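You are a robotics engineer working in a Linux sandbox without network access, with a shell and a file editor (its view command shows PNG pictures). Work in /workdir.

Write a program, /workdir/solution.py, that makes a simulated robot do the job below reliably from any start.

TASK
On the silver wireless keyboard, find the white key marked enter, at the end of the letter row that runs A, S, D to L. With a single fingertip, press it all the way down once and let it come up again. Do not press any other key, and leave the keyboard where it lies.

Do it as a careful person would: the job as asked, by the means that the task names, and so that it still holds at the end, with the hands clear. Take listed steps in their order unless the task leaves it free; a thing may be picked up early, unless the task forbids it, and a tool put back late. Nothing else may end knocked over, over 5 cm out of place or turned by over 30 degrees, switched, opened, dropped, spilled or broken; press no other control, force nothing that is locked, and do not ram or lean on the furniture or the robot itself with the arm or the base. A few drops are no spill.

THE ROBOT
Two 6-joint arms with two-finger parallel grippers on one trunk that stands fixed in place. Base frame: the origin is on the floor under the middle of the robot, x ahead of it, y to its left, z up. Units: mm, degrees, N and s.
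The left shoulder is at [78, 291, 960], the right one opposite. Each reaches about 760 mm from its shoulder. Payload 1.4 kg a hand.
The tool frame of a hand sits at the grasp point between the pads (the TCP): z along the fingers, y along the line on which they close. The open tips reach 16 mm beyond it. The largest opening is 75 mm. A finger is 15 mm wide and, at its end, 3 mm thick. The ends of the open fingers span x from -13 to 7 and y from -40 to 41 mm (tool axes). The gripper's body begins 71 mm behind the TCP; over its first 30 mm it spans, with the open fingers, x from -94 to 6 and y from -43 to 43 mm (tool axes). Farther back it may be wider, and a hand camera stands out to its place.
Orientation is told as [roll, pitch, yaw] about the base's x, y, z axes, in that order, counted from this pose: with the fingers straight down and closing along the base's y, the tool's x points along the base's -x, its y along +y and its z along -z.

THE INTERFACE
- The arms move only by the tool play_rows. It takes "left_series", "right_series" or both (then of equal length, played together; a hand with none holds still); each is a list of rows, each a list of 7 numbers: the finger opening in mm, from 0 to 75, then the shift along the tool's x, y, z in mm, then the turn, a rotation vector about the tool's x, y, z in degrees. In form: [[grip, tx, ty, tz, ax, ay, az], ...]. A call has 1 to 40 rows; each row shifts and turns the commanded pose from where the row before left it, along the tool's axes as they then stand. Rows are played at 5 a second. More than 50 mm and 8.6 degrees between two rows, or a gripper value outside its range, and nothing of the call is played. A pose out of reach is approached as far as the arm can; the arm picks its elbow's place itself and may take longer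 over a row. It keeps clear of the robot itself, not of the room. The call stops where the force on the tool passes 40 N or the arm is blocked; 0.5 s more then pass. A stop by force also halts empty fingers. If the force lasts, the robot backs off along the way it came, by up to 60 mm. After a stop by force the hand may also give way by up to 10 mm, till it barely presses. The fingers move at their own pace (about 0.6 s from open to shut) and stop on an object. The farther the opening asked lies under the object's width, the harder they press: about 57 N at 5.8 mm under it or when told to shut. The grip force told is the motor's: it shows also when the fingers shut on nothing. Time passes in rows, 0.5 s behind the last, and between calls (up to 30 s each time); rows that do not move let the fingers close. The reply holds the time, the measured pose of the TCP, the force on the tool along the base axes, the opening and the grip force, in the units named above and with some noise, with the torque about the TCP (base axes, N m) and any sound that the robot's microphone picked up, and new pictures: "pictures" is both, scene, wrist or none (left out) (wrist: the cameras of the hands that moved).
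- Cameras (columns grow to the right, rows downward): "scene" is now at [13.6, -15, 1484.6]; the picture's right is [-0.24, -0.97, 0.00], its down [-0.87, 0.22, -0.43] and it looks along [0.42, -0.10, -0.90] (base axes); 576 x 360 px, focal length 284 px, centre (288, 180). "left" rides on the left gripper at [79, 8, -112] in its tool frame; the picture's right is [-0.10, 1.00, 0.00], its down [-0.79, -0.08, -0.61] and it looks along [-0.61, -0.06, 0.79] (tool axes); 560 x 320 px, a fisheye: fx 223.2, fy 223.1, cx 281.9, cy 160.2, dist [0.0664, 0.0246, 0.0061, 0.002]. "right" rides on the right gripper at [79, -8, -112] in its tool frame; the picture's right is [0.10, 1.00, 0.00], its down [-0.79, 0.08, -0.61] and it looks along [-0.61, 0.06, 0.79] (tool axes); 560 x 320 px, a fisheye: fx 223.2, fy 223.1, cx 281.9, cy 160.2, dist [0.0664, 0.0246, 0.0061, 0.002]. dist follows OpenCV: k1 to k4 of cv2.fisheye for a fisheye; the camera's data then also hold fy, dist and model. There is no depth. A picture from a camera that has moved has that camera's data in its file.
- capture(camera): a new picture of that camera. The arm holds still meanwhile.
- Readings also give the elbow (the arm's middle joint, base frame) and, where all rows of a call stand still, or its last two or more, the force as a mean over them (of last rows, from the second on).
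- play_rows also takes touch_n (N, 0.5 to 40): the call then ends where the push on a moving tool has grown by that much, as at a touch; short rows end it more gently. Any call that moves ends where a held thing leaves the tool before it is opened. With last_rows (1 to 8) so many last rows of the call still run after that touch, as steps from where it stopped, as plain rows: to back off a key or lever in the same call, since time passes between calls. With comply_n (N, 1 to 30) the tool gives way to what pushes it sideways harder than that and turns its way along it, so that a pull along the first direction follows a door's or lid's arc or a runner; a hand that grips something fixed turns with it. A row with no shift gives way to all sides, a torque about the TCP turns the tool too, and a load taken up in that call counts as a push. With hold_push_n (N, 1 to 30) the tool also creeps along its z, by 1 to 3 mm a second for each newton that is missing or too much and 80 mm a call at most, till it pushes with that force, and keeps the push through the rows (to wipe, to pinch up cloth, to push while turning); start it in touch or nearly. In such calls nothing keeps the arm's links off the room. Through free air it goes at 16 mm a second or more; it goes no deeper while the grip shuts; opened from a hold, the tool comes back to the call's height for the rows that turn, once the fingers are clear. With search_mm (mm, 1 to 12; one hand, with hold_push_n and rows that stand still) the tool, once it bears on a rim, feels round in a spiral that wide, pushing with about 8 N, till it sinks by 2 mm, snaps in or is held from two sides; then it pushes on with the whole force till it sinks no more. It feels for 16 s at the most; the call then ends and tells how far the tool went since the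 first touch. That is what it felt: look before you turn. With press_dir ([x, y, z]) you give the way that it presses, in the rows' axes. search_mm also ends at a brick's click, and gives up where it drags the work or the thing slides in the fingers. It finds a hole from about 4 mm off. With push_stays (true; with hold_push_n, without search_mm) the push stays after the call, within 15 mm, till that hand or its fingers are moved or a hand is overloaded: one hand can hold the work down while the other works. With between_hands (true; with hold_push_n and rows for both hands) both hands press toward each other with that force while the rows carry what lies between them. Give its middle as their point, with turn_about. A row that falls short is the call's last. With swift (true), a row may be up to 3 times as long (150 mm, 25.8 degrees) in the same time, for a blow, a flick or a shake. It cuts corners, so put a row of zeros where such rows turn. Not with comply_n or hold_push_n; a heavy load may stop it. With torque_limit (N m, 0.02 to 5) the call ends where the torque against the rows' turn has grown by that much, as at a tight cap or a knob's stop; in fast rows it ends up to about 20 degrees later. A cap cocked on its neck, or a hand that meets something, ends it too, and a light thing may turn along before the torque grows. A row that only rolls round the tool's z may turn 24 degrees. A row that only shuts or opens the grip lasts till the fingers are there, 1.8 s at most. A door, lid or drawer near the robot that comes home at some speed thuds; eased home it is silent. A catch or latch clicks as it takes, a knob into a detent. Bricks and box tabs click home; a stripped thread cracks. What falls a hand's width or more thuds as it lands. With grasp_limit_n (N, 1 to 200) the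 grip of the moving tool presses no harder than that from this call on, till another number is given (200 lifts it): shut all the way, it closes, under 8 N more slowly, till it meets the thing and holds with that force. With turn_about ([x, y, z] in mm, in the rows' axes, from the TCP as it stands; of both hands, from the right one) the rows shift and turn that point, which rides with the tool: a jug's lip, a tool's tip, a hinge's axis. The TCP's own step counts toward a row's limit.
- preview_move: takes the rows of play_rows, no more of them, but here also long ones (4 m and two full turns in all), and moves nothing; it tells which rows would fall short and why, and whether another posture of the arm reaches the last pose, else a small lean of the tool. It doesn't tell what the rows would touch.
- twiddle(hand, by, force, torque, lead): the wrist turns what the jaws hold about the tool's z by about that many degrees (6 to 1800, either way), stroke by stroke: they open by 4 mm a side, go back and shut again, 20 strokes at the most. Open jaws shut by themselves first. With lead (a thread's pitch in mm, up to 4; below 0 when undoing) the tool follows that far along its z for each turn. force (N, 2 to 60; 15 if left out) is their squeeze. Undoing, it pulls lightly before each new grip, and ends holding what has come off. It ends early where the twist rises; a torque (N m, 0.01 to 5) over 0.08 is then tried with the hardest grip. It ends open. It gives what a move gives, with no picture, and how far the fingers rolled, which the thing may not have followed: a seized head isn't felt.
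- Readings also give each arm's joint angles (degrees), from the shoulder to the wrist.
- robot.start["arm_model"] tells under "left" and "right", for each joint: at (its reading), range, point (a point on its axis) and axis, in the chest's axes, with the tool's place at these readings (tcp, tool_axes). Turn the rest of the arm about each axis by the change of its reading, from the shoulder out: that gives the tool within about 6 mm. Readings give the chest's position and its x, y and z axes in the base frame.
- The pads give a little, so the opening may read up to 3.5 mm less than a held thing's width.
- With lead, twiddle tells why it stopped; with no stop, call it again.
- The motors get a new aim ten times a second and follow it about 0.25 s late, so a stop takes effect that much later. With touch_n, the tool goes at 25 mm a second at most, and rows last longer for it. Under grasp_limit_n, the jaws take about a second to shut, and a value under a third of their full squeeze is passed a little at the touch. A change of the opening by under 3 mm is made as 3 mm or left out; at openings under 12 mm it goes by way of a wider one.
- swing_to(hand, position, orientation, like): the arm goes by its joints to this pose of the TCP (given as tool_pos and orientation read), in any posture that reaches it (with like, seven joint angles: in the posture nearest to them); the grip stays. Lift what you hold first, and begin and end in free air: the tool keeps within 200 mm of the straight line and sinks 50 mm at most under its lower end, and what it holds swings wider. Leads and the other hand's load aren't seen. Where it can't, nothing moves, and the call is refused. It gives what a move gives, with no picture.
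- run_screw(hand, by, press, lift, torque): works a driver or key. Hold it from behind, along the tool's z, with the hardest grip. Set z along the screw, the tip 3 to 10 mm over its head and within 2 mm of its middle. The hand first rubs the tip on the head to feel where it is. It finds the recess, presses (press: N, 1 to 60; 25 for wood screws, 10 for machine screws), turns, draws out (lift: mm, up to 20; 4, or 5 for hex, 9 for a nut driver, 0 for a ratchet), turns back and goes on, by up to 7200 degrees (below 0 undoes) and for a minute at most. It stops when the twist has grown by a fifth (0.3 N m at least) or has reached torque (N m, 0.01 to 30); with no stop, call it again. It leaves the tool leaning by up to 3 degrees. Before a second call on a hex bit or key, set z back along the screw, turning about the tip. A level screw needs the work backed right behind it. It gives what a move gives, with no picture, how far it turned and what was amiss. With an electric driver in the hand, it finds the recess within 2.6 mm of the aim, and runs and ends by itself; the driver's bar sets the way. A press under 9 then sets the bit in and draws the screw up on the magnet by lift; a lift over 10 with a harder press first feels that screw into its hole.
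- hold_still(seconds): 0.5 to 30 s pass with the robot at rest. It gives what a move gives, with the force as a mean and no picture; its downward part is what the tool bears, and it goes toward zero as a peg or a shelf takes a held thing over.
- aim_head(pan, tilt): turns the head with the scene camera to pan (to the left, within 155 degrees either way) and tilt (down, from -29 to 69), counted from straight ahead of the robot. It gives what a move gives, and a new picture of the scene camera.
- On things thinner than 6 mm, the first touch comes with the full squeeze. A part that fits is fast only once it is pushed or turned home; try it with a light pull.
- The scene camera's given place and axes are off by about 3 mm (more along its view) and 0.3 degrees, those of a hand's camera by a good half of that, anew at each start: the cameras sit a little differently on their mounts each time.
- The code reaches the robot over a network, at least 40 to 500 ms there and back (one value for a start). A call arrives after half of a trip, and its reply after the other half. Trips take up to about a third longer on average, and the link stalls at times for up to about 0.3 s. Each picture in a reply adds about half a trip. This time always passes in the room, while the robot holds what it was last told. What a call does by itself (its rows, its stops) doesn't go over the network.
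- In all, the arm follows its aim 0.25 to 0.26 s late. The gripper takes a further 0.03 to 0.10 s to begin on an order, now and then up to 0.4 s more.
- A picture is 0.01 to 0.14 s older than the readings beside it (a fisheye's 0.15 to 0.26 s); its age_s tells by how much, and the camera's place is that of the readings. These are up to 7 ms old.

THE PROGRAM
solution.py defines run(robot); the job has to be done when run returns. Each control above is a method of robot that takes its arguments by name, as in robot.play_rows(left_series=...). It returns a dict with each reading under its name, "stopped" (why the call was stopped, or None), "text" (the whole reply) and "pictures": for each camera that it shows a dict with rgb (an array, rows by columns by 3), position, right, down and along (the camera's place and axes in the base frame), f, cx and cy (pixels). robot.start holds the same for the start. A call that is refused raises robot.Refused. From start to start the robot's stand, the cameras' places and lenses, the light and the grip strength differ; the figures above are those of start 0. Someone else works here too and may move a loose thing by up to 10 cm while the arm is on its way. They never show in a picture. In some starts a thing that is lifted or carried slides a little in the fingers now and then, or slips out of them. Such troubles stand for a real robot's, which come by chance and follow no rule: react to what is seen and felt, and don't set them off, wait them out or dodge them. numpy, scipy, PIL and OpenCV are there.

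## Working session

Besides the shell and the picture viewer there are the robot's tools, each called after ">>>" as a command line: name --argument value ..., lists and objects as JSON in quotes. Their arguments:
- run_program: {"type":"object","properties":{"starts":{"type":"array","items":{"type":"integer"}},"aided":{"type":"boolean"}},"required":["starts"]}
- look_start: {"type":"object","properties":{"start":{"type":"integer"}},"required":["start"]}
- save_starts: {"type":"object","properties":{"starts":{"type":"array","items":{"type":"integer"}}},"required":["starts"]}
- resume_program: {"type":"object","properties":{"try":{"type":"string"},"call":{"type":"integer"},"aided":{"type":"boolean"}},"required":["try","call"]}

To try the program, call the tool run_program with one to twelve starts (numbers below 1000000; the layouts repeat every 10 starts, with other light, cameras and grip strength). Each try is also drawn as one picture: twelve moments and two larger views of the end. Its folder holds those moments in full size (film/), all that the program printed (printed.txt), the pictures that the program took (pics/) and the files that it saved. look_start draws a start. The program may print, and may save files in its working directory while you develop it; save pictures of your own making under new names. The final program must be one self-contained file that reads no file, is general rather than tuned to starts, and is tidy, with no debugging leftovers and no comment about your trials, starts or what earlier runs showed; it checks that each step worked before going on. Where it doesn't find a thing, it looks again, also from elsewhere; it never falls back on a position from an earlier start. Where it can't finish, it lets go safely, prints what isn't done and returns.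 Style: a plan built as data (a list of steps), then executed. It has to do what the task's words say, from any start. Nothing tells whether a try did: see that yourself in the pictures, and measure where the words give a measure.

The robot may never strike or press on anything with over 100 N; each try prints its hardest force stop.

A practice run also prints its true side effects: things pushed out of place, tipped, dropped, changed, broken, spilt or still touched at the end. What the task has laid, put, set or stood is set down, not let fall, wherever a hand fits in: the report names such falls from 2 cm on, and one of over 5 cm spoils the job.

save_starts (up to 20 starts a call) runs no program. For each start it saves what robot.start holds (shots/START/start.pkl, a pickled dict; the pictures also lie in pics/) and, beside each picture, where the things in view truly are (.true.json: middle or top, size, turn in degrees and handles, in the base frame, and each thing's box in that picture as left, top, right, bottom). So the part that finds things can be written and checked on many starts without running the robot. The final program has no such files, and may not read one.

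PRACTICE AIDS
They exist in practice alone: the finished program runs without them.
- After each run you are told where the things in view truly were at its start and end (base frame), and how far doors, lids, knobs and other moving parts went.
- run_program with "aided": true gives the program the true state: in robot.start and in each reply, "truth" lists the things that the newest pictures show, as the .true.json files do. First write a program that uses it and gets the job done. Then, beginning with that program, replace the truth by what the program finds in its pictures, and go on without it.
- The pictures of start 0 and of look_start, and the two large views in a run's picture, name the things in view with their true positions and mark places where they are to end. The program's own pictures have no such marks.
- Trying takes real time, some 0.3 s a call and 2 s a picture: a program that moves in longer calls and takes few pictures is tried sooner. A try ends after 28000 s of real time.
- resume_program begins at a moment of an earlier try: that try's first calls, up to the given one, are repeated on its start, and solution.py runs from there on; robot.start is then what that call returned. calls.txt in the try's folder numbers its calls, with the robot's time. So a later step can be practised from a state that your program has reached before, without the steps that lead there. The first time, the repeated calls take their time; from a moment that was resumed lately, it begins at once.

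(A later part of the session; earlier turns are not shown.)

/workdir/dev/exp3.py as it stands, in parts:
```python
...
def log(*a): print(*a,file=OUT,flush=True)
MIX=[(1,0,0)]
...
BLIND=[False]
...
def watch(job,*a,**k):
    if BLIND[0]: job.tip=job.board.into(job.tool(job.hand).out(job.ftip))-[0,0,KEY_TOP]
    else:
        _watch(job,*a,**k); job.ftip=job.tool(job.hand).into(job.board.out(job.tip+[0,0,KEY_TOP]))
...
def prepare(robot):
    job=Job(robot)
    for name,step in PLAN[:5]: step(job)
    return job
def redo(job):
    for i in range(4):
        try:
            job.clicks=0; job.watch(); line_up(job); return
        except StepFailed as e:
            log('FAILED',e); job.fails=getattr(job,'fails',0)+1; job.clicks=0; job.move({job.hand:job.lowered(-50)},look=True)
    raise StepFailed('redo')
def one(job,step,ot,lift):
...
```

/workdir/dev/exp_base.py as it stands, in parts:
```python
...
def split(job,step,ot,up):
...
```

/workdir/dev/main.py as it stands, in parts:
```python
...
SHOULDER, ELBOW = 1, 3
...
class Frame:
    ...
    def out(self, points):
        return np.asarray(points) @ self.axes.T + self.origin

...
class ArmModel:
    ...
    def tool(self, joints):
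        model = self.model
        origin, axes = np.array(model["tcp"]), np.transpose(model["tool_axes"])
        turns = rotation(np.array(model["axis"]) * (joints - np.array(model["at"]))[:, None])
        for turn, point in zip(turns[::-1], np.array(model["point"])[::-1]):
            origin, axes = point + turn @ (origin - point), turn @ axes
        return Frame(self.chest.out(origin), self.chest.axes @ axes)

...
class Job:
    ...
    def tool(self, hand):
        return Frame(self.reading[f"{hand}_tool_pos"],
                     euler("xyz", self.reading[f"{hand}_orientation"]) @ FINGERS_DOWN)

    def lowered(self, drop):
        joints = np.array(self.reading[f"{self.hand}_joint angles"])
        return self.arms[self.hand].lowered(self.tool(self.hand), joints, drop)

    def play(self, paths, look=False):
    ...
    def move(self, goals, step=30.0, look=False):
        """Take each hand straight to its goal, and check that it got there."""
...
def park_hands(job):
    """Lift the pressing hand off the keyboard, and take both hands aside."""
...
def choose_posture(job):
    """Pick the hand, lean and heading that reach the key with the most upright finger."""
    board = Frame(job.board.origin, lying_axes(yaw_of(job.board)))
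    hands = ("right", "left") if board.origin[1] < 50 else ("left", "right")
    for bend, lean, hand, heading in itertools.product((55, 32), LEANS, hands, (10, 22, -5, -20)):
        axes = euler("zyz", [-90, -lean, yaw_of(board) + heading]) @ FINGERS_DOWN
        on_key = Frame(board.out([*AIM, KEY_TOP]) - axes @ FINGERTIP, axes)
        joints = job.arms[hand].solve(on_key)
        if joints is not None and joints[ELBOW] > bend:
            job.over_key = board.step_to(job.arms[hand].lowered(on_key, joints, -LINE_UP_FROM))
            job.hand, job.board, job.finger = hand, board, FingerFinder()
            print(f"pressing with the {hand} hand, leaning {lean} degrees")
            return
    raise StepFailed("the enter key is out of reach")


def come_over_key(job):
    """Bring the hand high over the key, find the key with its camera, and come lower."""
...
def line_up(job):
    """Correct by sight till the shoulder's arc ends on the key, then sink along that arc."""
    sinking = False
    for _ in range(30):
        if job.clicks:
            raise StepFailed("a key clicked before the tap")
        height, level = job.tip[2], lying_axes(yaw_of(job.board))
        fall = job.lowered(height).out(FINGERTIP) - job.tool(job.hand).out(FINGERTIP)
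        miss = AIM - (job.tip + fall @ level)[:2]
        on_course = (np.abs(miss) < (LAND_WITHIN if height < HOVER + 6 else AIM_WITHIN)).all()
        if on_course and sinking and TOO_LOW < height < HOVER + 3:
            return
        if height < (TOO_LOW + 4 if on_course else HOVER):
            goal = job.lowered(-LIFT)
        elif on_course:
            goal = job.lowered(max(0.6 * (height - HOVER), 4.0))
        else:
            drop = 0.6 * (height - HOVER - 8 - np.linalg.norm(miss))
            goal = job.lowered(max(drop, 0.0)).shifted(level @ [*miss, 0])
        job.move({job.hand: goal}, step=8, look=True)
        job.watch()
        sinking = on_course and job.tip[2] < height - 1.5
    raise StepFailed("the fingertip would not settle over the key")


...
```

```bash
cd /workdir; cat > dev/showT.py <<'EOF'
import re,sys,ast,itertools,numpy as np
for f in sys.argv[1:]:
    print(f); L=open(f).read().splitlines(); out=[]
    for l in L:
        m=re.match(r'TAP (\(.*?\)) (\S+) (\S+) (\(.*?\)) (\d) (\d) (\{.*\}) \[(.*?)\] \[(.*?)\]',l)
        if not m: out.append(('F','F')); continue
        kv=ast.literal_eval(m[7]); t1=list(map(float,m[9].split()))
        out.append((m[1]+m[2]+'/'+m[3],f"{m[5]}{m[6]}"+('' if kv.get('enter',0)>1.55 else f"@{kv.get('enter',0)}")+('!' if set(kv)-{'enter'} else '')+f"[{t1[1]:.0f},{t1[2]:.0f}]"))
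    for k,g in itertools.groupby(out,key=lambda x:x[0]): print('  ',k.replace(' ',''),*[x[1] for x in g])
EOF
python dev/showT.py runs/016_start1*/exp.txt
```

```text
runs/016_start107/exp.txt
   (1,0,0)2/14 10[-1,-7] 10[0,-7] 20[0,-7] 10[-2,-7] 20[-1,-7]
   (0.5,0.5,0)2/14 00@0.9[-2,-5] 11[-3,-7] 11[-1,-6] 11[-2,-6] 10[-2,-6]
   (0.5,0.25,0.25)2/14 10@1.3[-7,-8] 20@1.3[-6,-8] 10@1.0[-7,-8] 01@0.9[-6,-8] 20@1.4[-6,-8]
   (0.6,0,0.4)2/14 00@0.9[-5,-5] 10@1.2[-7,-6] 00@0[-6,-3] 00@0.7[-4,-5] 00@0.8[-3,-6]
   (0.5,0.25,0.25)4/14 00@0.6[-3,-6] 01@0.9[-4,-6] 10@1.0[-5,-6] 00@0.6[-3,-6] 20[-5,-7]
   (0,1,0)2/14 20@1.4[-5,-4] 10[-3,-6] 10[-4,-6] 10[-2,-6] 10@1.5[-2,-5]
   (1,0,0)2/14 10[-0,-6] 10@1.5[1,-6] 10[1,-6] 10[1,-6] 10[0,-6]
   (0.5,0.5,0)2/14 10[-3,-6] 10[-3,-6] 10@1.5[-1,-5] 10[-3,-6] 10@1.3[-2,-5]
   (0.5,0.25,0.25)2/14 10@1.3[-3,-5] 10@1.1[-2,-5] 20@1.3[-3,-6] 10@1.1[-2,-5] 10[-4,-6]
   (0.6,0,0.4)2/14 20@1.2[-4,-5] 10@1.5[-4,-6] 00@0.6[-3,-4] 10@1.4[-4,-6] 10@1.5[-3,-5]
   (0.5,0.25,0.25)4/14 20@1.0[-2,-6] 00@0.7[-3,-6] 10@1.4[-6,-7] 00@0[-3,-2] 00@0.3[-5,-5]
   (0,1,0)2/14 10[-2,-5] 10@1.5[0,-5] 00@0[-5,-4] 00@0.5[-0,-4] 00@0.9[-0,-5]
runs/016_start113/exp.txt
   (1,0,0)2/14 10[-1,-8] 10[-2,-8] 01@1.0[-3,-7] 10[-2,-8] 10[-2,-8]
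   (0.5,0.5,0)2/14 10[-4,-4] 00@0.5[-2,-3] 00@0.4[-2,-3] 10[-4,-4] 00@0.7[-2,-3]
   (0.5,0.25,0.25)2/14 20![-6,-6] 00@0.1![-7,-4] 00@0.4[-4,-3] 11[-7,-5] 00@0.8[-5,-4]
   (0.6,0,0.4)2/14 10@1.5[-5,-5] 01@0.9[-5,-4] 10@1.3[-5,-5] 10@1.1[-6,-4] 10@1.5[-4,-4]
   (0.5,0.25,0.25)4/14 10@1.1[-6,-5] 00@0[-2,-2] 10@1.2[-4,-5] 20[-6,-5] 00@0.2[-4,-3]
   (0,1,0)2/14 30@1.5[-5,-1] 10[-0,-3] 10[-1,-3] 10[1,-3] 10[-0,-3]
   (1,0,0)2/14 10[-2,-4] 10[-2,-4] 10[-2,-5] 10[-2,-4] 10[-2,-5]
   (0.5,0.5,0)2/14 10@1.1[-4,-4] 00@0.6[-3,-3] 00@0.2[-2,-2] 10[-3,-4] 10[-3,-4]
   (0.5,0.25,0.25)2/14 10@1.0[-4,-6] 10@1.5[-7,-6] 00@0[-4,-4] 10@1.1[-6,-6] 00@0.7[-4,-5]
   (0.6,0,0.4)2/14 10@1.0[-5,-4] 10@1.3[-6,-4] 01@0.9[-6,-4] 00@0.3[-5,-3] 00@0[-6,-1]
   (0.5,0.25,0.25)4/14 20@1.1[-3,-5] 10@1.2[-5,-4] 00@0[-3,-1] 01@0.9[-5,-4] 00@0[-3,-3]
   (0,1,0)2/14 10[-3,-2] 10[-2,-3] 10[-1,-3] 10[0,-2] 10[1,-2]
   (1,0,0)2/14 10[-2,-4] 10[-2,-4] 20[-2,-4] 10[-2,-4] 10[-2,-4]
   (0.5,0.5,0)2/14 10@1.5[-3,-5] 00@0[-0,-2] 10[-3,-5] 00@0.1[-2,-3] 10[-3,-5]
   (0.5,0.25,0.25)2/14 10[-5,-5] 20@1.3[-6,-4] 00@0.1[-4,-3] 00@0[-3,-0] 00@0[-5,-2]
   (0.6,0,0.4)2/14 10@1.0[-5,-7] 10@1.0[-6,-6] 00@0.2[-5,-5] 00@0[-5,-3] 00@0.9[-6,-6]
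   (0.5,0.25,0.25)4/14 10@1.0[-3,-5] 20@1.5[-6,-5] 00@0.2[-4,-3] 00@0[-3,-2] 00@0[-2,0]
   (0,1,0)2/14 20[-2,-3] 10[-0,-3] 10[0,-3] 10[1,-2] 20@1.0[-0,-3]
   (1,0,0)2/14 00@0[2,-13] 00@0[1,-14] 00@0[1,-12] 00@0[1,-13] 00@0[2,-13]
runs/016_start117/exp.txt
   (1,0,0)2/14 00@0[1,0] 10[-0,-6] 10[0,-6] 10[-0,-6] 10[-1,-6]
   (0.5,0.5,0)2/14 10[-1,-5] 10[-2,-5] 02@0.9[-2,-4] 00@0[-2,-2] 10[-3,-5]
   (0.5,0.25,0.25)2/14 10@1.3[-5,-5] 10[-5,-6] 10[-4,-6] 10@1.2[-6,-6] 10@1.2[-7,-6]
   (0.6,0,0.4)2/14 10@1.3[-7,-5] 10@1.4[-6,-5] 00@0.9[-4,-4] 10[-6,-6] 10@1.2[-6,-5]
   (0.5,0.25,0.25)4/14 10@1.4[-6,-5] 10@1.1[-5,-5] 10@1.0[-4,-5] 00@0.9[-3,-5] 10@1.0[-5,-5]
   (0,1,0)2/14 10@1.1[-4,-4] 10[-3,-5] 10[-2,-5] 10[-0,-5] 10[-1,-5]
   (1,0,0)2/14 10[-0,-6] 10[0,-6] 10[0,-6] 10[0,-6] 10[0,-6]
   (0.5,0.5,0)2/14 10[-2,-5] 10[-1,-5] 10[-0,-5] 10[-0,-5] 10[-2,-5]
   (0.5,0.25,0.25)2/14 10@1.3[-4,-5] 10@1.2[-4,-5] 10@1.4[-4,-5] 10@1.2[-3,-5] 10@1.4[-5,-5]
   (0.6,0,0.4)2/14 10@1.1[-4,-5] 10@1.5[-3,-5] 00@0.9[-4,-4] 10@1.4[-3,-5] 10@1.2[-3,-4]
   (0.5,0.25,0.25)4/14 00@0.9[-2,-5] 00@0.5[-4,-4] 10@1.1[-3,-5] 10@1.3[-4,-6] 20[-3,-6]
   (0,1,0)2/14 00@0.8[-4,-3] 10[-3,-5] 10[-1,-5] 20@1.1![-4,-6] 10@0.3![-4,-6]
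   (1,0,0)2/14 10[1,-5] 00@0.8[1,-3] 10[0,-5] 10@1.1[-1,-4] 10@1.1[-1,-5]
```

```bash
cd /workdir; python - <<'EOF'
s=open('dev/main.py').read()
a="        job.move({job.hand: goal}, step=8, look=True)\n        job.watch()\n        sinking = on_course and job.tip[2] < height - 1.5\n"
assert a in s
s=s.replace(a,"        shoulder = job.joints()[SHOULDER]\n        job.move({job.hand: goal}, step=8, look=True)\n        job.watch()\n        sinking = on_course and job.tip[2] < height and abs(job.joints()[SHOULDER] - shoulder) > 0.15\n")
a='''    def lowered(self, drop):
        joints = np.array(self.reading[f"{self.hand}_joint angles"])
        return self.arms[self.hand].lowered(self.tool(self.hand), joints, drop)
'''
assert a in s
s=s.replace(a,'''    def joints(self):
        return np.array(self.reading[f"{self.hand}_joint angles"])

    def lowered(self, drop):
        return self.arms[self.hand].lowered(self.tool(self.hand), self.joints(), drop)
''')
open('dev/main.py','w').write(s)
EOF
cat > dev/e14.py <<'EOF'
def run(robot):
    global LEANS
    job=prepare(robot); L=(0.4,0.45,0.15)
    try:
        for k in range(2):
            for lean in (40,50,58):
                BLIND[0]=False; MIX[0]=(1,0,0); job.clicks=0
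                LEANS=[lean]; job.move({job.hand:job.lowered(-80)}); job.tip=None
                choose_posture(job); come_over_key(job); line_up(job); log('LEAN',lean,job.joints())
                for mix in ((1,0,0),(.8,.2,0))*2:
                    MIX[0]=mix; job.watch(); BLIND[0]=True
                    for i in range(4):
                        redo(job); one(job,2,15,L)
                    BLIND[0]=False; job.clicks=0; job.move({job.hand:job.lowered(3)},look=True)
    except StepFailed as e: print(e); return
    BLIND[0]=False; MIX[0]=(1,0,0); park_hands(job)
EOF
cat dev/main.py dev/exp3.py dev/e14.py | sed 's/print(f"pressing with/log(f"pressing with/' > solution.py
cat > dev/showU.py <<'EOF'
import re,sys,ast,collections,numpy as np
tot=collections.defaultdict(list)
for f in sys.argv[1:]:
    res=collections.defaultdict(list); lean=None
    for l in open(f):
        if l.startswith('LEAN'): lean=l.split()[1]
        m=re.match(r'TAP (\(.*?\)) (\S+) (\S+) (\(.*?\)) (\d) (\d) (\{.*\}) \[(.*?)\] \[(.*?)\]',l)
        if not m: continue
        kv=ast.literal_eval(m[7]); k=f"{lean} {m[1].replace(' ','')} {m[2]}/{m[3]}"
        r=(int(m[5]),int(m[6]),kv.get('enter',0),bool(set(kv)-{'enter'})); res[k].append(r); tot[k].append(r)
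    print(f.split('/')[1],' | '.join(f"{len(v)}:"+','.join(f"{a}{b}"+(f"@{c}" if c<1.5 else '')+'!'*d for a,b,c,d in v if (a,b,d)!=(1,0,False) or c<1.5) for k,v in sorted(res.items())))
for k,v in sorted(tot.items()): print(k,'n',len(v),'double',sum(a>1 for a,*_ in v),'none',sum(a==0 for a,*_ in v),'up',sum(x[1]>0 for x in v),'partial',sum(x[2]<1.5 for x in v),'other',sum(x[3] for x in v))
EOF
```

```text
(no output)
```

>>> run_program --starts '[107,113,123,127,133]' --aided true

```text
start 107: the program ran to its end; ended at 469 s after 241 calls; force stops 0; side effects: none; picture: runs/017_start107/film.png
truly, at the start (base frame, mm): enter key middle [627.0, -15.0, 749.0], slid to -0.0 (shut 0.0, open 2.0); forward arrow key middle [589.0, -27.0, 746.0], slid to -0.0 (shut 0.0, open 2.0); down arrow key middle [589.0, -7.0, 746.0], slid to -0.0 (shut 0.0, open 2.0); alt key middle [589.0, 193.0, 746.0], slid to -0.0 (shut 0.0, open 2.0); space key middle [589.0, 100.0, 746.0], slid to -0.0 (shut 0.0, open 2.0); up arrow key middle [608.0, -20.0, 748.0], slid to -0.0 (shut 0.0, open 2.0); control key middle [589.0, 222.0, 746.0], slid to -0.0 (shut 0.0, open 2.0); slash key middle [608.0, 7.0, 748.0], slid to -0.0 (shut 0.0, open 2.0); shift key middle [608.0, 214.0, 748.0], slid to -0.0 (shut 0.0, open 2.0); full stop key middle [608.0, 27.0, 748.0], slid to -0.0 (shut 0.0, open 2.0); caps key middle [627.0, 219.0, 749.0], slid to -0.0 (shut 0.0, open 2.0); close bracket key middle [645.0, -22.0, 750.0], slid to -0.0 (shut 0.0, open 2.0); open bracket key middle [645.0, 2.0, 750.0], slid to -0.0 (shut 0.0, open 2.0); tab key middle [645.0, 222.0, 750.0], slid to -0.0 (shut 0.0, open 2.0); backspace key middle [664.0, -17.0, 752.0], slid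 to -0.0 (shut 0.0, open 2.0); wireless keyboard middle [640.0, 100.0, 747.0], turned -90.0 degrees
truly, at the end (base frame, mm): enter key middle [646.0, -22.0, 749.0], slid to -0.0 (shut 0.0, open 2.0); open bracket key middle [668.0, -9.0, 750.0], slid to -0.0 (shut 0.0, open 2.0); letter p key middle [671.0, 11.0, 750.0], slid to -0.0 (shut 0.0, open 2.0); equals key middle [688.0, -2.0, 752.0], slid to -0.0 (shut 0.0, open 2.0); semicolon key middle [652.0, 9.0, 749.0], slid to -0.0 (shut 0.0, open 2.0); backspace key middle [682.0, -31.0, 752.0], slid to -0.0 (shut 0.0, open 2.0); close bracket key middle [663.0, -33.0, 750.0], slid to -0.0 (shut 0.0, open 2.0); dash key middle [691.0, 17.0, 752.0], slid to -0.0 (shut 0.0, open 2.0); function eleven key middle [703.0, -5.0, 753.0], slid to -0.0 (shut 0.0, open 2.0); print key middle [700.0, -24.0, 753.0], slid to -0.0 (shut 0.0, open 2.0); letter o key middle [674.0, 30.0, 750.0], slid to -0.0 (shut 0.0, open 2.0); letter l key middle [655.0, 28.0, 749.0], slid to -0.0 (shut 0.0, open 2.0); function ten key middle [706.0, 14.0, 753.0], slid to -0.0 (shut 0.0, open 2.0); slash key middle [632.0, 3.0, 748.0], slid to -0.0 (shut 0.0, open 2.0); delete key middle [696.0, -43.0, 753.0], slid to -0.0 (shut 0.0, open 2.0); full stop key middle [635.0, 22.0, 748.0], slid to -0.0 (shut 0.0, open 2.0)
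truly, parts that move: enter key slides from 0 (shut) to 2 (open) mm: -0 at the start, -0 to 1.6 on the way, -0 at the end; forward arrow key slides from 0 (shut) to 2 (open) mm: -0 at the start, -0 to -0 on the way, -0 at the end; down arrow key slides from 0 (shut) to 2 (open) mm: -0 at the start, -0 to -0 on the way, -0 at the end; alt key slides from 0 (shut) to 2 (open) mm: -0 at the start, -0 to -0 on the way, -0 at the end; space key slides from 0 (shut) to 2 (open) mm: -0 at the start, -0 to -0 on the way, -0 at the end; up arrow key slides from 0 (shut) to 2 (open) mm: -0 at the start, -0 to -0 on the way, -0 at the end; control key slides from 0 (shut) to 2 (open) mm: -0 at the start, -0 to -0 on the way, -0 at the end; slash key slides from 0 (shut) to 2 (open) mm: -0 at the start, -0 to -0 on the way, -0 at the end
enter key seen at [623. -12. 756.]
the hand's camera does not show the keys round enter

start 113: the program ran to its end; ended at 528 s after 259 calls; force stops 0; side effects: kb enter is still touched; picture: runs/017_start113/film.png
truly, at the start (base frame, mm): enter key middle [627.0, -15.0, 749.0], slid to -0.0 (shut 0.0, open 2.0); alt key middle [589.0, 193.0, 746.0], slid to -0.0 (shut 0.0, open 2.0); control key middle [589.0, 222.0, 746.0], slid to -0.0 (shut 0.0, open 2.0); space key middle [589.0, 100.0, 746.0], slid to -0.0 (shut 0.0, open 2.0); letter z key middle [608.0, 183.0, 748.0], slid to -0.0 (shut 0.0, open 2.0); letter x key middle [608.0, 163.0, 748.0], slid to -0.0 (shut 0.0, open 2.0); letter c key middle [608.0, 144.0, 748.0], slid to -0.0 (shut 0.0, open 2.0); shift key middle [608.0, 214.0, 748.0], slid to -0.0 (shut 0.0, open 2.0); letter v key middle [608.0, 124.0, 748.0], slid to -0.0 (shut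 0.0, open 2.0); letter b key middle [608.0, 105.0, 748.0], slid to -0.0 (shut 0.0, open 2.0); letter n key middle [608.0, 85.0, 748.0], slid to -0.0 (shut 0.0, open 2.0); letter s key middle [627.0, 173.0, 749.0], slid to -0.0 (shut 0.0, open 2.0); letter a key middle [627.0, 192.0, 749.0], slid to -0.0 (shut 0.0, open 2.0); letter d key middle [627.0, 153.0, 749.0], slid to -0.0 (shut 0.0, open 2.0); letter f key middle [627.0, 134.0, 749.0], slid to -0.0 (shut 0.0, open 2.0); caps key middle [627.0, 219.0, 749.0], slid to -0.0 (shut 0.0, open 2.0)
truly, at the end (base frame, mm): enter key middle [633.0, -13.0, 768.0], slid to -0.0 (shut 0.0, open 2.0); close bracket key middle [652.0, -20.0, 770.0], slid to -0.0 (shut 0.0, open 2.0); open bracket key middle [652.0, 4.0, 768.0], slid to -0.0 (shut 0.0, open 2.0); backspace key middle [670.0, -15.0, 771.0], slid to -0.0 (shut 0.0, open 2.0); up arrow key middle [614.0, -18.0, 767.0], slid to -0.0 (shut 0.0, open 2.0); semicolon key middle [633.0, 18.0, 766.0], slid to -0.0 (shut 0.0, open 2.0); equals key middle [670.0, 14.0, 769.0], slid to -0.0 (shut 0.0, open 2.0); slash key middle [614.0, 9.0, 765.0], slid to -0.0 (shut 0.0, open 2.0); letter p key middle [651.0, 23.0, 767.0], slid to -0.0 (shut 0.0, open 2.0); print key middle [686.0, -5.0, 771.0], slid to -0.0 (shut 0.0, open 2.0); delete key middle [686.0, -25.0, 773.0], slid to -0.0 (shut 0.0, open 2.0); function eleven key middle [686.0, 14.0, 770.0], slid to -0.0 (shut 0.0, open 2.0); down arrow key middle [596.0, -6.0, 765.0], slid to -0.0 (shut 0.0, open 2.0); forward arrow key middle [596.0, -26.0, 766.0], slid to -0.0 (shut 0.0, open 2.0); full stop key middle [614.0, 28.0, 764.0], slid to -0.0 (shut 0.0, open 2.0); letter l key middle [633.0, 38.0, 764.0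], slid to -0.0 (shut 0.0, open 2.0)
truly, parts that move: enter key slides from 0 (shut) to 2 (open) mm: -0 at the start, -0 to 1.6 on the way, -0 at the end; alt key slides from 0 (shut) to 2 (open) mm: -0 at the start, -0 to -0 on the way, -0 at the end; control key slides from 0 (shut) to 2 (open) mm: -0 at the start, -0 to -0 on the way, -0 at the end; space key slides from 0 (shut) to 2 (open) mm: -0 at the start, -0 to -0 on the way, -0 at the end; letter z key slides from 0 (shut) to 2 (open) mm: -0 at the start, -0 to -0 on the way, -0 at the end; letter x key slides from 0 (shut) to 2 (open) mm: -0 at the start, -0 to -0 on the way, -0 at the end; letter c key slides from 0 (shut) to 2 (open) mm: -0 at the start, -0 to -0 on the way, -0 at the end; shift key slides from 0 (shut) to 2 (open) mm: -0 at the start, -0 to -0 on the way, -0 at the end
enter key seen at [626. -10. 750.]
the hand's camera does not show the keys round enter

start 123: the program ran to its end; ended at 454 s after 258 calls; force stops 0; side effects: kb enter is still touched; picture: runs/017_start123/film.png
truly, at the start (base frame, mm): enter key middle [627.0, -15.0, 749.0], slid to -0.0 (shut 0.0, open 2.0); space key middle [589.0, 100.0, 746.0], slid to -0.0 (shut 0.0, open 2.0); alt key middle [589.0, 193.0, 746.0], slid to -0.0 (shut 0.0, open 2.0); control key middle [589.0, 222.0, 746.0], slid to -0.0 (shut 0.0, open 2.0); letter c key middle [608.0, 144.0, 748.0], slid to -0.0 (shut 0.0, open 2.0); letter v key middle [608.0, 124.0, 748.0], slid to -0.0 (shut 0.0, open 2.0); letter x key middle [608.0, 163.0, 748.0], slid to -0.0 (shut 0.0, open 2.0); letter b key middle [608.0, 105.0, 748.0], slid to -0.0 (shut 0.0, open 2.0); letter z key middle [608.0, 183.0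, 748.0], slid to -0.0 (shut 0.0, open 2.0); letter n key middle [608.0, 85.0, 748.0], slid to -0.0 (shut 0.0, open 2.0); letter m key middle [608.0, 66.0, 748.0], slid to -0.0 (shut 0.0, open 2.0); shift key middle [608.0, 214.0, 748.0], slid to -0.0 (shut 0.0, open 2.0); comma key middle [608.0, 46.0, 748.0], slid to -0.0 (shut 0.0, open 2.0); letter f key middle [627.0, 134.0, 749.0], slid to -0.0 (shut 0.0, open 2.0); letter d key middle [627.0, 153.0, 749.0], slid to -0.0 (shut 0.0, open 2.0); letter g key middle [627.0, 114.0, 749.0], slid to -0.0 (shut 0.0, open 2.0)
truly, at the end (base frame, mm): enter key middle [630.0, -15.0, 767.0], slid to -0.0 (shut 0.0, open 2.0); close bracket key middle [649.0, -23.0, 769.0], slid to -0.0 (shut 0.0, open 2.0); open bracket key middle [649.0, 2.0, 767.0], slid to -0.0 (shut 0.0, open 2.0); backspace key middle [667.0, -18.0, 770.0], slid to -0.0 (shut 0.0, open 2.0); up arrow key middle [611.0, -20.0, 766.0], slid to -0.0 (shut 0.0, open 2.0); semicolon key middle [630.0, 16.0, 765.0], slid to -0.0 (shut 0.0, open 2.0); equals key middle [667.0, 12.0, 768.0], slid to -0.0 (shut 0.0, open 2.0); letter p key middle [649.0, 21.0, 766.0], slid to -0.0 (shut 0.0, open 2.0); slash key middle [611.0, 6.0, 764.0], slid to -0.0 (shut 0.0, open 2.0); print key middle [683.0, -8.0, 770.0], slid to -0.0 (shut 0.0, open 2.0); delete key middle [683.0, -27.0, 772.0], slid to -0.0 (shut 0.0, open 2.0); function eleven key middle [683.0, 12.0, 769.0], slid to -0.0 (shut 0.0, open 2.0); dash key middle [667.0, 31.0, 767.0], slid to -0.0 (shut 0.0, open 2.0); down arrow key middle [593.0, -8.0, 764.0], slid to -0.0 (shut 0.0, open 2.0); full stop key middle [611.0, 26.0, 763.0], slid to -0.0 (shut 0.0, open 2.0); letter l key middle [630.0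, 36.0, 763.0], slid to -0.0 (shut 0.0, open 2.0)
truly, parts that move: enter key slides from 0 (shut) to 2 (open) mm: -0 at the start, -0 to 1.6 on the way, -0 at the end; space key slides from 0 (shut) to 2 (open) mm: -0 at the start, -0 to -0 on the way, -0 at the end; alt key slides from 0 (shut) to 2 (open) mm: -0 at the start, -0 to -0 on the way, -0 at the end; control key slides from 0 (shut) to 2 (open) mm: -0 at the start, -0 to -0 on the way, -0 at the end; letter c key slides from 0 (shut) to 2 (open) mm: -0 at the start, -0 to -0 on the way, -0 at the end; letter v key slides from 0 (shut) to 2 (open) mm: -0 at the start, -0 to -0 on the way, -0 at the end; letter x key slides from 0 (shut) to 2 (open) mm: -0 at the start, -0 to -0 on the way, -0 at the end; letter b key slides from 0 (shut) to 2 (open) mm: -0 at the start, -0 to -0 on the way, -0 at the end
enter key seen at [631. -16. 756.]
the hand's camera does not show the keys round enter

start 127: the program ran to its end; ended at 229 s after 122 calls; force stops 0; side effects: kb enter is still touched; picture: runs/017_start127/film.png
truly, at the start (base frame, mm): enter key middle [627.0, -15.0, 749.0], slid to -0.0 (shut 0.0, open 2.0); space key middle [589.0, 100.0, 746.0], slid to -0.0 (shut 0.0, open 2.0); alt key middle [589.0, 193.0, 746.0], slid to -0.0 (shut 0.0, open 2.0); letter v key middle [608.0, 124.0, 748.0], slid to -0.0 (shut 0.0, open 2.0); control key middle [589.0, 222.0, 746.0], slid to -0.0 (shut 0.0, open 2.0); letter c key middle [608.0, 144.0, 748.0], slid to -0.0 (shut 0.0, open 2.0); letter b key middle [608.0, 105.0, 748.0], slid to -0.0 (shut 0.0, open 2.0); letter x key middle [608.0, 163.0, 748.0], slid to -0.0 (shut 0.0, open 2.0); letter n key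 middle [608.0, 85.0, 748.0], slid to -0.0 (shut 0.0, open 2.0); letter z key middle [608.0, 183.0, 748.0], slid to -0.0 (shut 0.0, open 2.0); letter m key middle [608.0, 66.0, 748.0], slid to -0.0 (shut 0.0, open 2.0); shift key middle [608.0, 214.0, 748.0], slid to -0.0 (shut 0.0, open 2.0); comma key middle [608.0, 46.0, 748.0], slid to -0.0 (shut 0.0, open 2.0); letter f key middle [627.0, 134.0, 749.0], slid to -0.0 (shut 0.0, open 2.0); letter g key middle [627.0, 114.0, 749.0], slid to -0.0 (shut 0.0, open 2.0); letter d key middle [627.0, 153.0, 749.0], slid to -0.0 (shut 0.0, open 2.0)
truly, at the end (base frame, mm): enter key middle [628.0, -11.0, 765.0], slid to -0.0 (shut 0.0, open 2.0); close bracket key middle [646.0, -18.0, 766.0], slid to -0.0 (shut 0.0, open 2.0); backspace key middle [665.0, -14.0, 768.0], slid to -0.0 (shut 0.0, open 2.0); open bracket key middle [647.0, 6.0, 765.0], slid to -0.0 (shut 0.0, open 2.0); up arrow key middle [609.0, -15.0, 763.0], slid to -0.0 (shut 0.0, open 2.0); delete key middle [680.0, -24.0, 769.0], slid to -0.0 (shut 0.0, open 2.0); print key middle [681.0, -5.0, 768.0], slid to -0.0 (shut 0.0, open 2.0); equals key middle [666.0, 15.0, 766.0], slid to -0.0 (shut 0.0, open 2.0); semicolon key middle [629.0, 21.0, 763.0], slid to -0.0 (shut 0.0, open 2.0); letter p key middle [648.0, 25.0, 764.0], slid to -0.0 (shut 0.0, open 2.0); slash key middle [610.0, 12.0, 762.0], slid to -0.0 (shut 0.0, open 2.0); function eleven key middle [682.0, 15.0, 767.0], slid to -0.0 (shut 0.0, open 2.0); forward arrow key middle [590.0, -22.0, 763.0], slid to -0.0 (shut 0.0, open 2.0); down arrow key middle [591.0, -2.0, 761.0], slid to -0.0 (shut 0.0, open 2.0); dash key middle [667.0, 35.0, 765.0], slid to -0.0 (shut 0.0, open 2.0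); full stop key middle [611.0, 31.0, 761.0], slid to -0.0 (shut 0.0, open 2.0)
truly, parts that move: enter key slides from 0 (shut) to 2 (open) mm: -0 at the start, -0 to 1.6 on the way, -0 at the end; space key slides from 0 (shut) to 2 (open) mm: -0 at the start, -0 to -0 on the way, -0 at the end; alt key slides from 0 (shut) to 2 (open) mm: -0 at the start, -0 to -0 on the way, -0 at the end; letter v key slides from 0 (shut) to 2 (open) mm: -0 at the start, -0 to -0 on the way, -0 at the end; control key slides from 0 (shut) to 2 (open) mm: -0 at the start, -0 to -0 on the way, -0 at the end; letter c key slides from 0 (shut) to 2 (open) mm: -0 at the start, -0 to -0 on the way, -0 at the end; letter b key slides from 0 (shut) to 2 (open) mm: -0 at the start, -0 to -0 on the way, -0 at the end; letter x key slides from 0 (shut) to 2 (open) mm: -0 at the start, -0 to -0 on the way, -0 at the end
enter key seen at [618. -10. 750.]
the hand's camera does not show the keys round enter

start 133: the program ran to its end; ended at 424 s after 246 calls; force stops 0; side effects: kb enter is still touched; picture: runs/017_start133/film.png
truly, at the start (base frame, mm): enter key middle [627.0, -15.0, 749.0], slid to -0.0 (shut 0.0, open 2.0); forward arrow key middle [589.0, -27.0, 746.0], slid to -0.0 (shut 0.0, open 2.0); space key middle [589.0, 100.0, 746.0], slid to -0.0 (shut 0.0, open 2.0); down arrow key middle [589.0, -7.0, 746.0], slid to -0.0 (shut 0.0, open 2.0); alt key middle [589.0, 193.0, 746.0], slid to -0.0 (shut 0.0, open 2.0); up arrow key middle [608.0, -20.0, 748.0], slid to -0.0 (shut 0.0, open 2.0); comma key middle [608.0, 46.0, 748.0], slid to -0.0 (shut 0.0, open 2.0); control key middle [589.0, 222.0, 746.0], slid to -0.0 (shut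 0.0, open 2.0); shift key middle [608.0, 214.0, 748.0], slid to -0.0 (shut 0.0, open 2.0)
truly, at the end (base frame, mm): enter key middle [631.0, -13.0, 768.0], slid to -0.0 (shut 0.0, open 2.0); close bracket key middle [650.0, -20.0, 769.0], slid to -0.0 (shut 0.0, open 2.0); open bracket key middle [650.0, 4.0, 768.0], slid to -0.0 (shut 0.0, open 2.0); backspace key middle [669.0, -15.0, 770.0], slid to -0.0 (shut 0.0, open 2.0); up arrow key middle [613.0, -18.0, 767.0], slid to -0.0 (shut 0.0, open 2.0); semicolon key middle [631.0, 19.0, 765.0], slid to -0.0 (shut 0.0, open 2.0); letter p key middle [650.0, 24.0, 766.0], slid to -0.0 (shut 0.0, open 2.0); slash key middle [613.0, 9.0, 765.0], slid to -0.0 (shut 0.0, open 2.0); equals key middle [668.0, 14.0, 768.0], slid to -0.0 (shut 0.0, open 2.0); print key middle [684.0, -5.0, 771.0], slid to -0.0 (shut 0.0, open 2.0); delete key middle [684.0, -25.0, 772.0], slid to -0.0 (shut 0.0, open 2.0); down arrow key middle [594.0, -6.0, 765.0], slid to -0.0 (shut 0.0, open 2.0); function eleven key middle [684.0, 14.0, 769.0], slid to -0.0 (shut 0.0, open 2.0); forward arrow key middle [594.0, -26.0, 766.0], slid to -0.0 (shut 0.0, open 2.0); full stop key middle [613.0, 28.0, 764.0], slid to -0.0 (shut 0.0, open 2.0); letter l key middle [631.0, 38.0, 764.0], slid to -0.0 (shut 0.0, open 2.0)
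truly, parts that move: enter key slides from 0 (shut) to 2 (open) mm: -0 at the start, -0 to 1.6 on the way, -0 at the end; forward arrow key slides from 0 (shut) to 2 (open) mm: -0 at the start, -0 to -0 on the way, -0 at the end; space key slides from 0 (shut) to 2 (open) mm: -0 at the start, -0 to -0 on the way, -0 at the end; down arrow key slides from 0 (shut) to 2 (open) mm: -0 at the start, -0 to -0 on the way, -0 at the end; alt key slides from 0 (shut) to 2 (open) mm: -0 at the start, -0 to -0 on the way, -0 at the end; up arrow key slides from 0 (shut) to 2 (open) mm: -0 at the start, -0 to -0 on the way, -0 at the end; comma key slides from 0 (shut) to 2 (open) mm: -0 at the start, -0 to -0 on the way, -0 at the end; control key slides from 0 (shut) to 2 (open) mm: -0 at the start, -0 to -0 on the way, -0 at the end
enter key seen at [616. -14. 750.]
the hand's camera does not show the keys round enter
```

```bash
cd /workdir; python dev/showU.py runs/017_start*/exp.txt; grep -h LEAN runs/017_start107/exp.txt | head -3; grep -c FAILED runs/017_start*/exp.txt
```

```text
017_start107 8: | 8:20 | 8:00@0,00@0,00@0,00@0,00@0,00@0,00@0,00@0 | 8:10@1.3,10@1.3,10@1.3,00@0,00@0,00@0,00@0
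017_start113 8: | 8: | 8: | 8:20,20,20,20,20,30 | 4:00@0,00@0,00@0.6
017_start123 8: | 8:20,20 | 8: | 8:20,30,20 | 4:00@0,00@0,00@0.4
017_start127 8:11,11,20 | 8:20,20,20 | 4:10@1.3,10@1.3,10@1.2
017_start133 8:11 | 8: | 8: | 8: | 4:00@0,00@0.4,00@0
40 (0.8,0.2,0) 2/15 n 40 double 1 none 0 up 3 partial 0 other 0
40 (1,0,0) 2/15 n 40 double 6 none 0 up 0 partial 0 other 0
50 (0.8,0.2,0) 2/15 n 32 double 0 none 8 up 0 partial 8 other 0
50 (1,0,0) 2/15 n 36 double 9 none 4 up 0 partial 10 other 0
58 (1,0,0) 2/15 n 12 double 0 none 9 up 0 partial 9 other 0
LEAN 40 [23.8 62.1  0.  65.4 10.7 98.3 99.9]
LEAN 50 [ 24.9  57.9   0.   81.1 -11.3 100.6  98.7]
runs/017_start107/exp.txt:0
runs/017_start113/exp.txt:0
runs/017_start123/exp.txt:0
runs/017_start127/exp.txt:0
runs/017_start133/exp.txt:0
```

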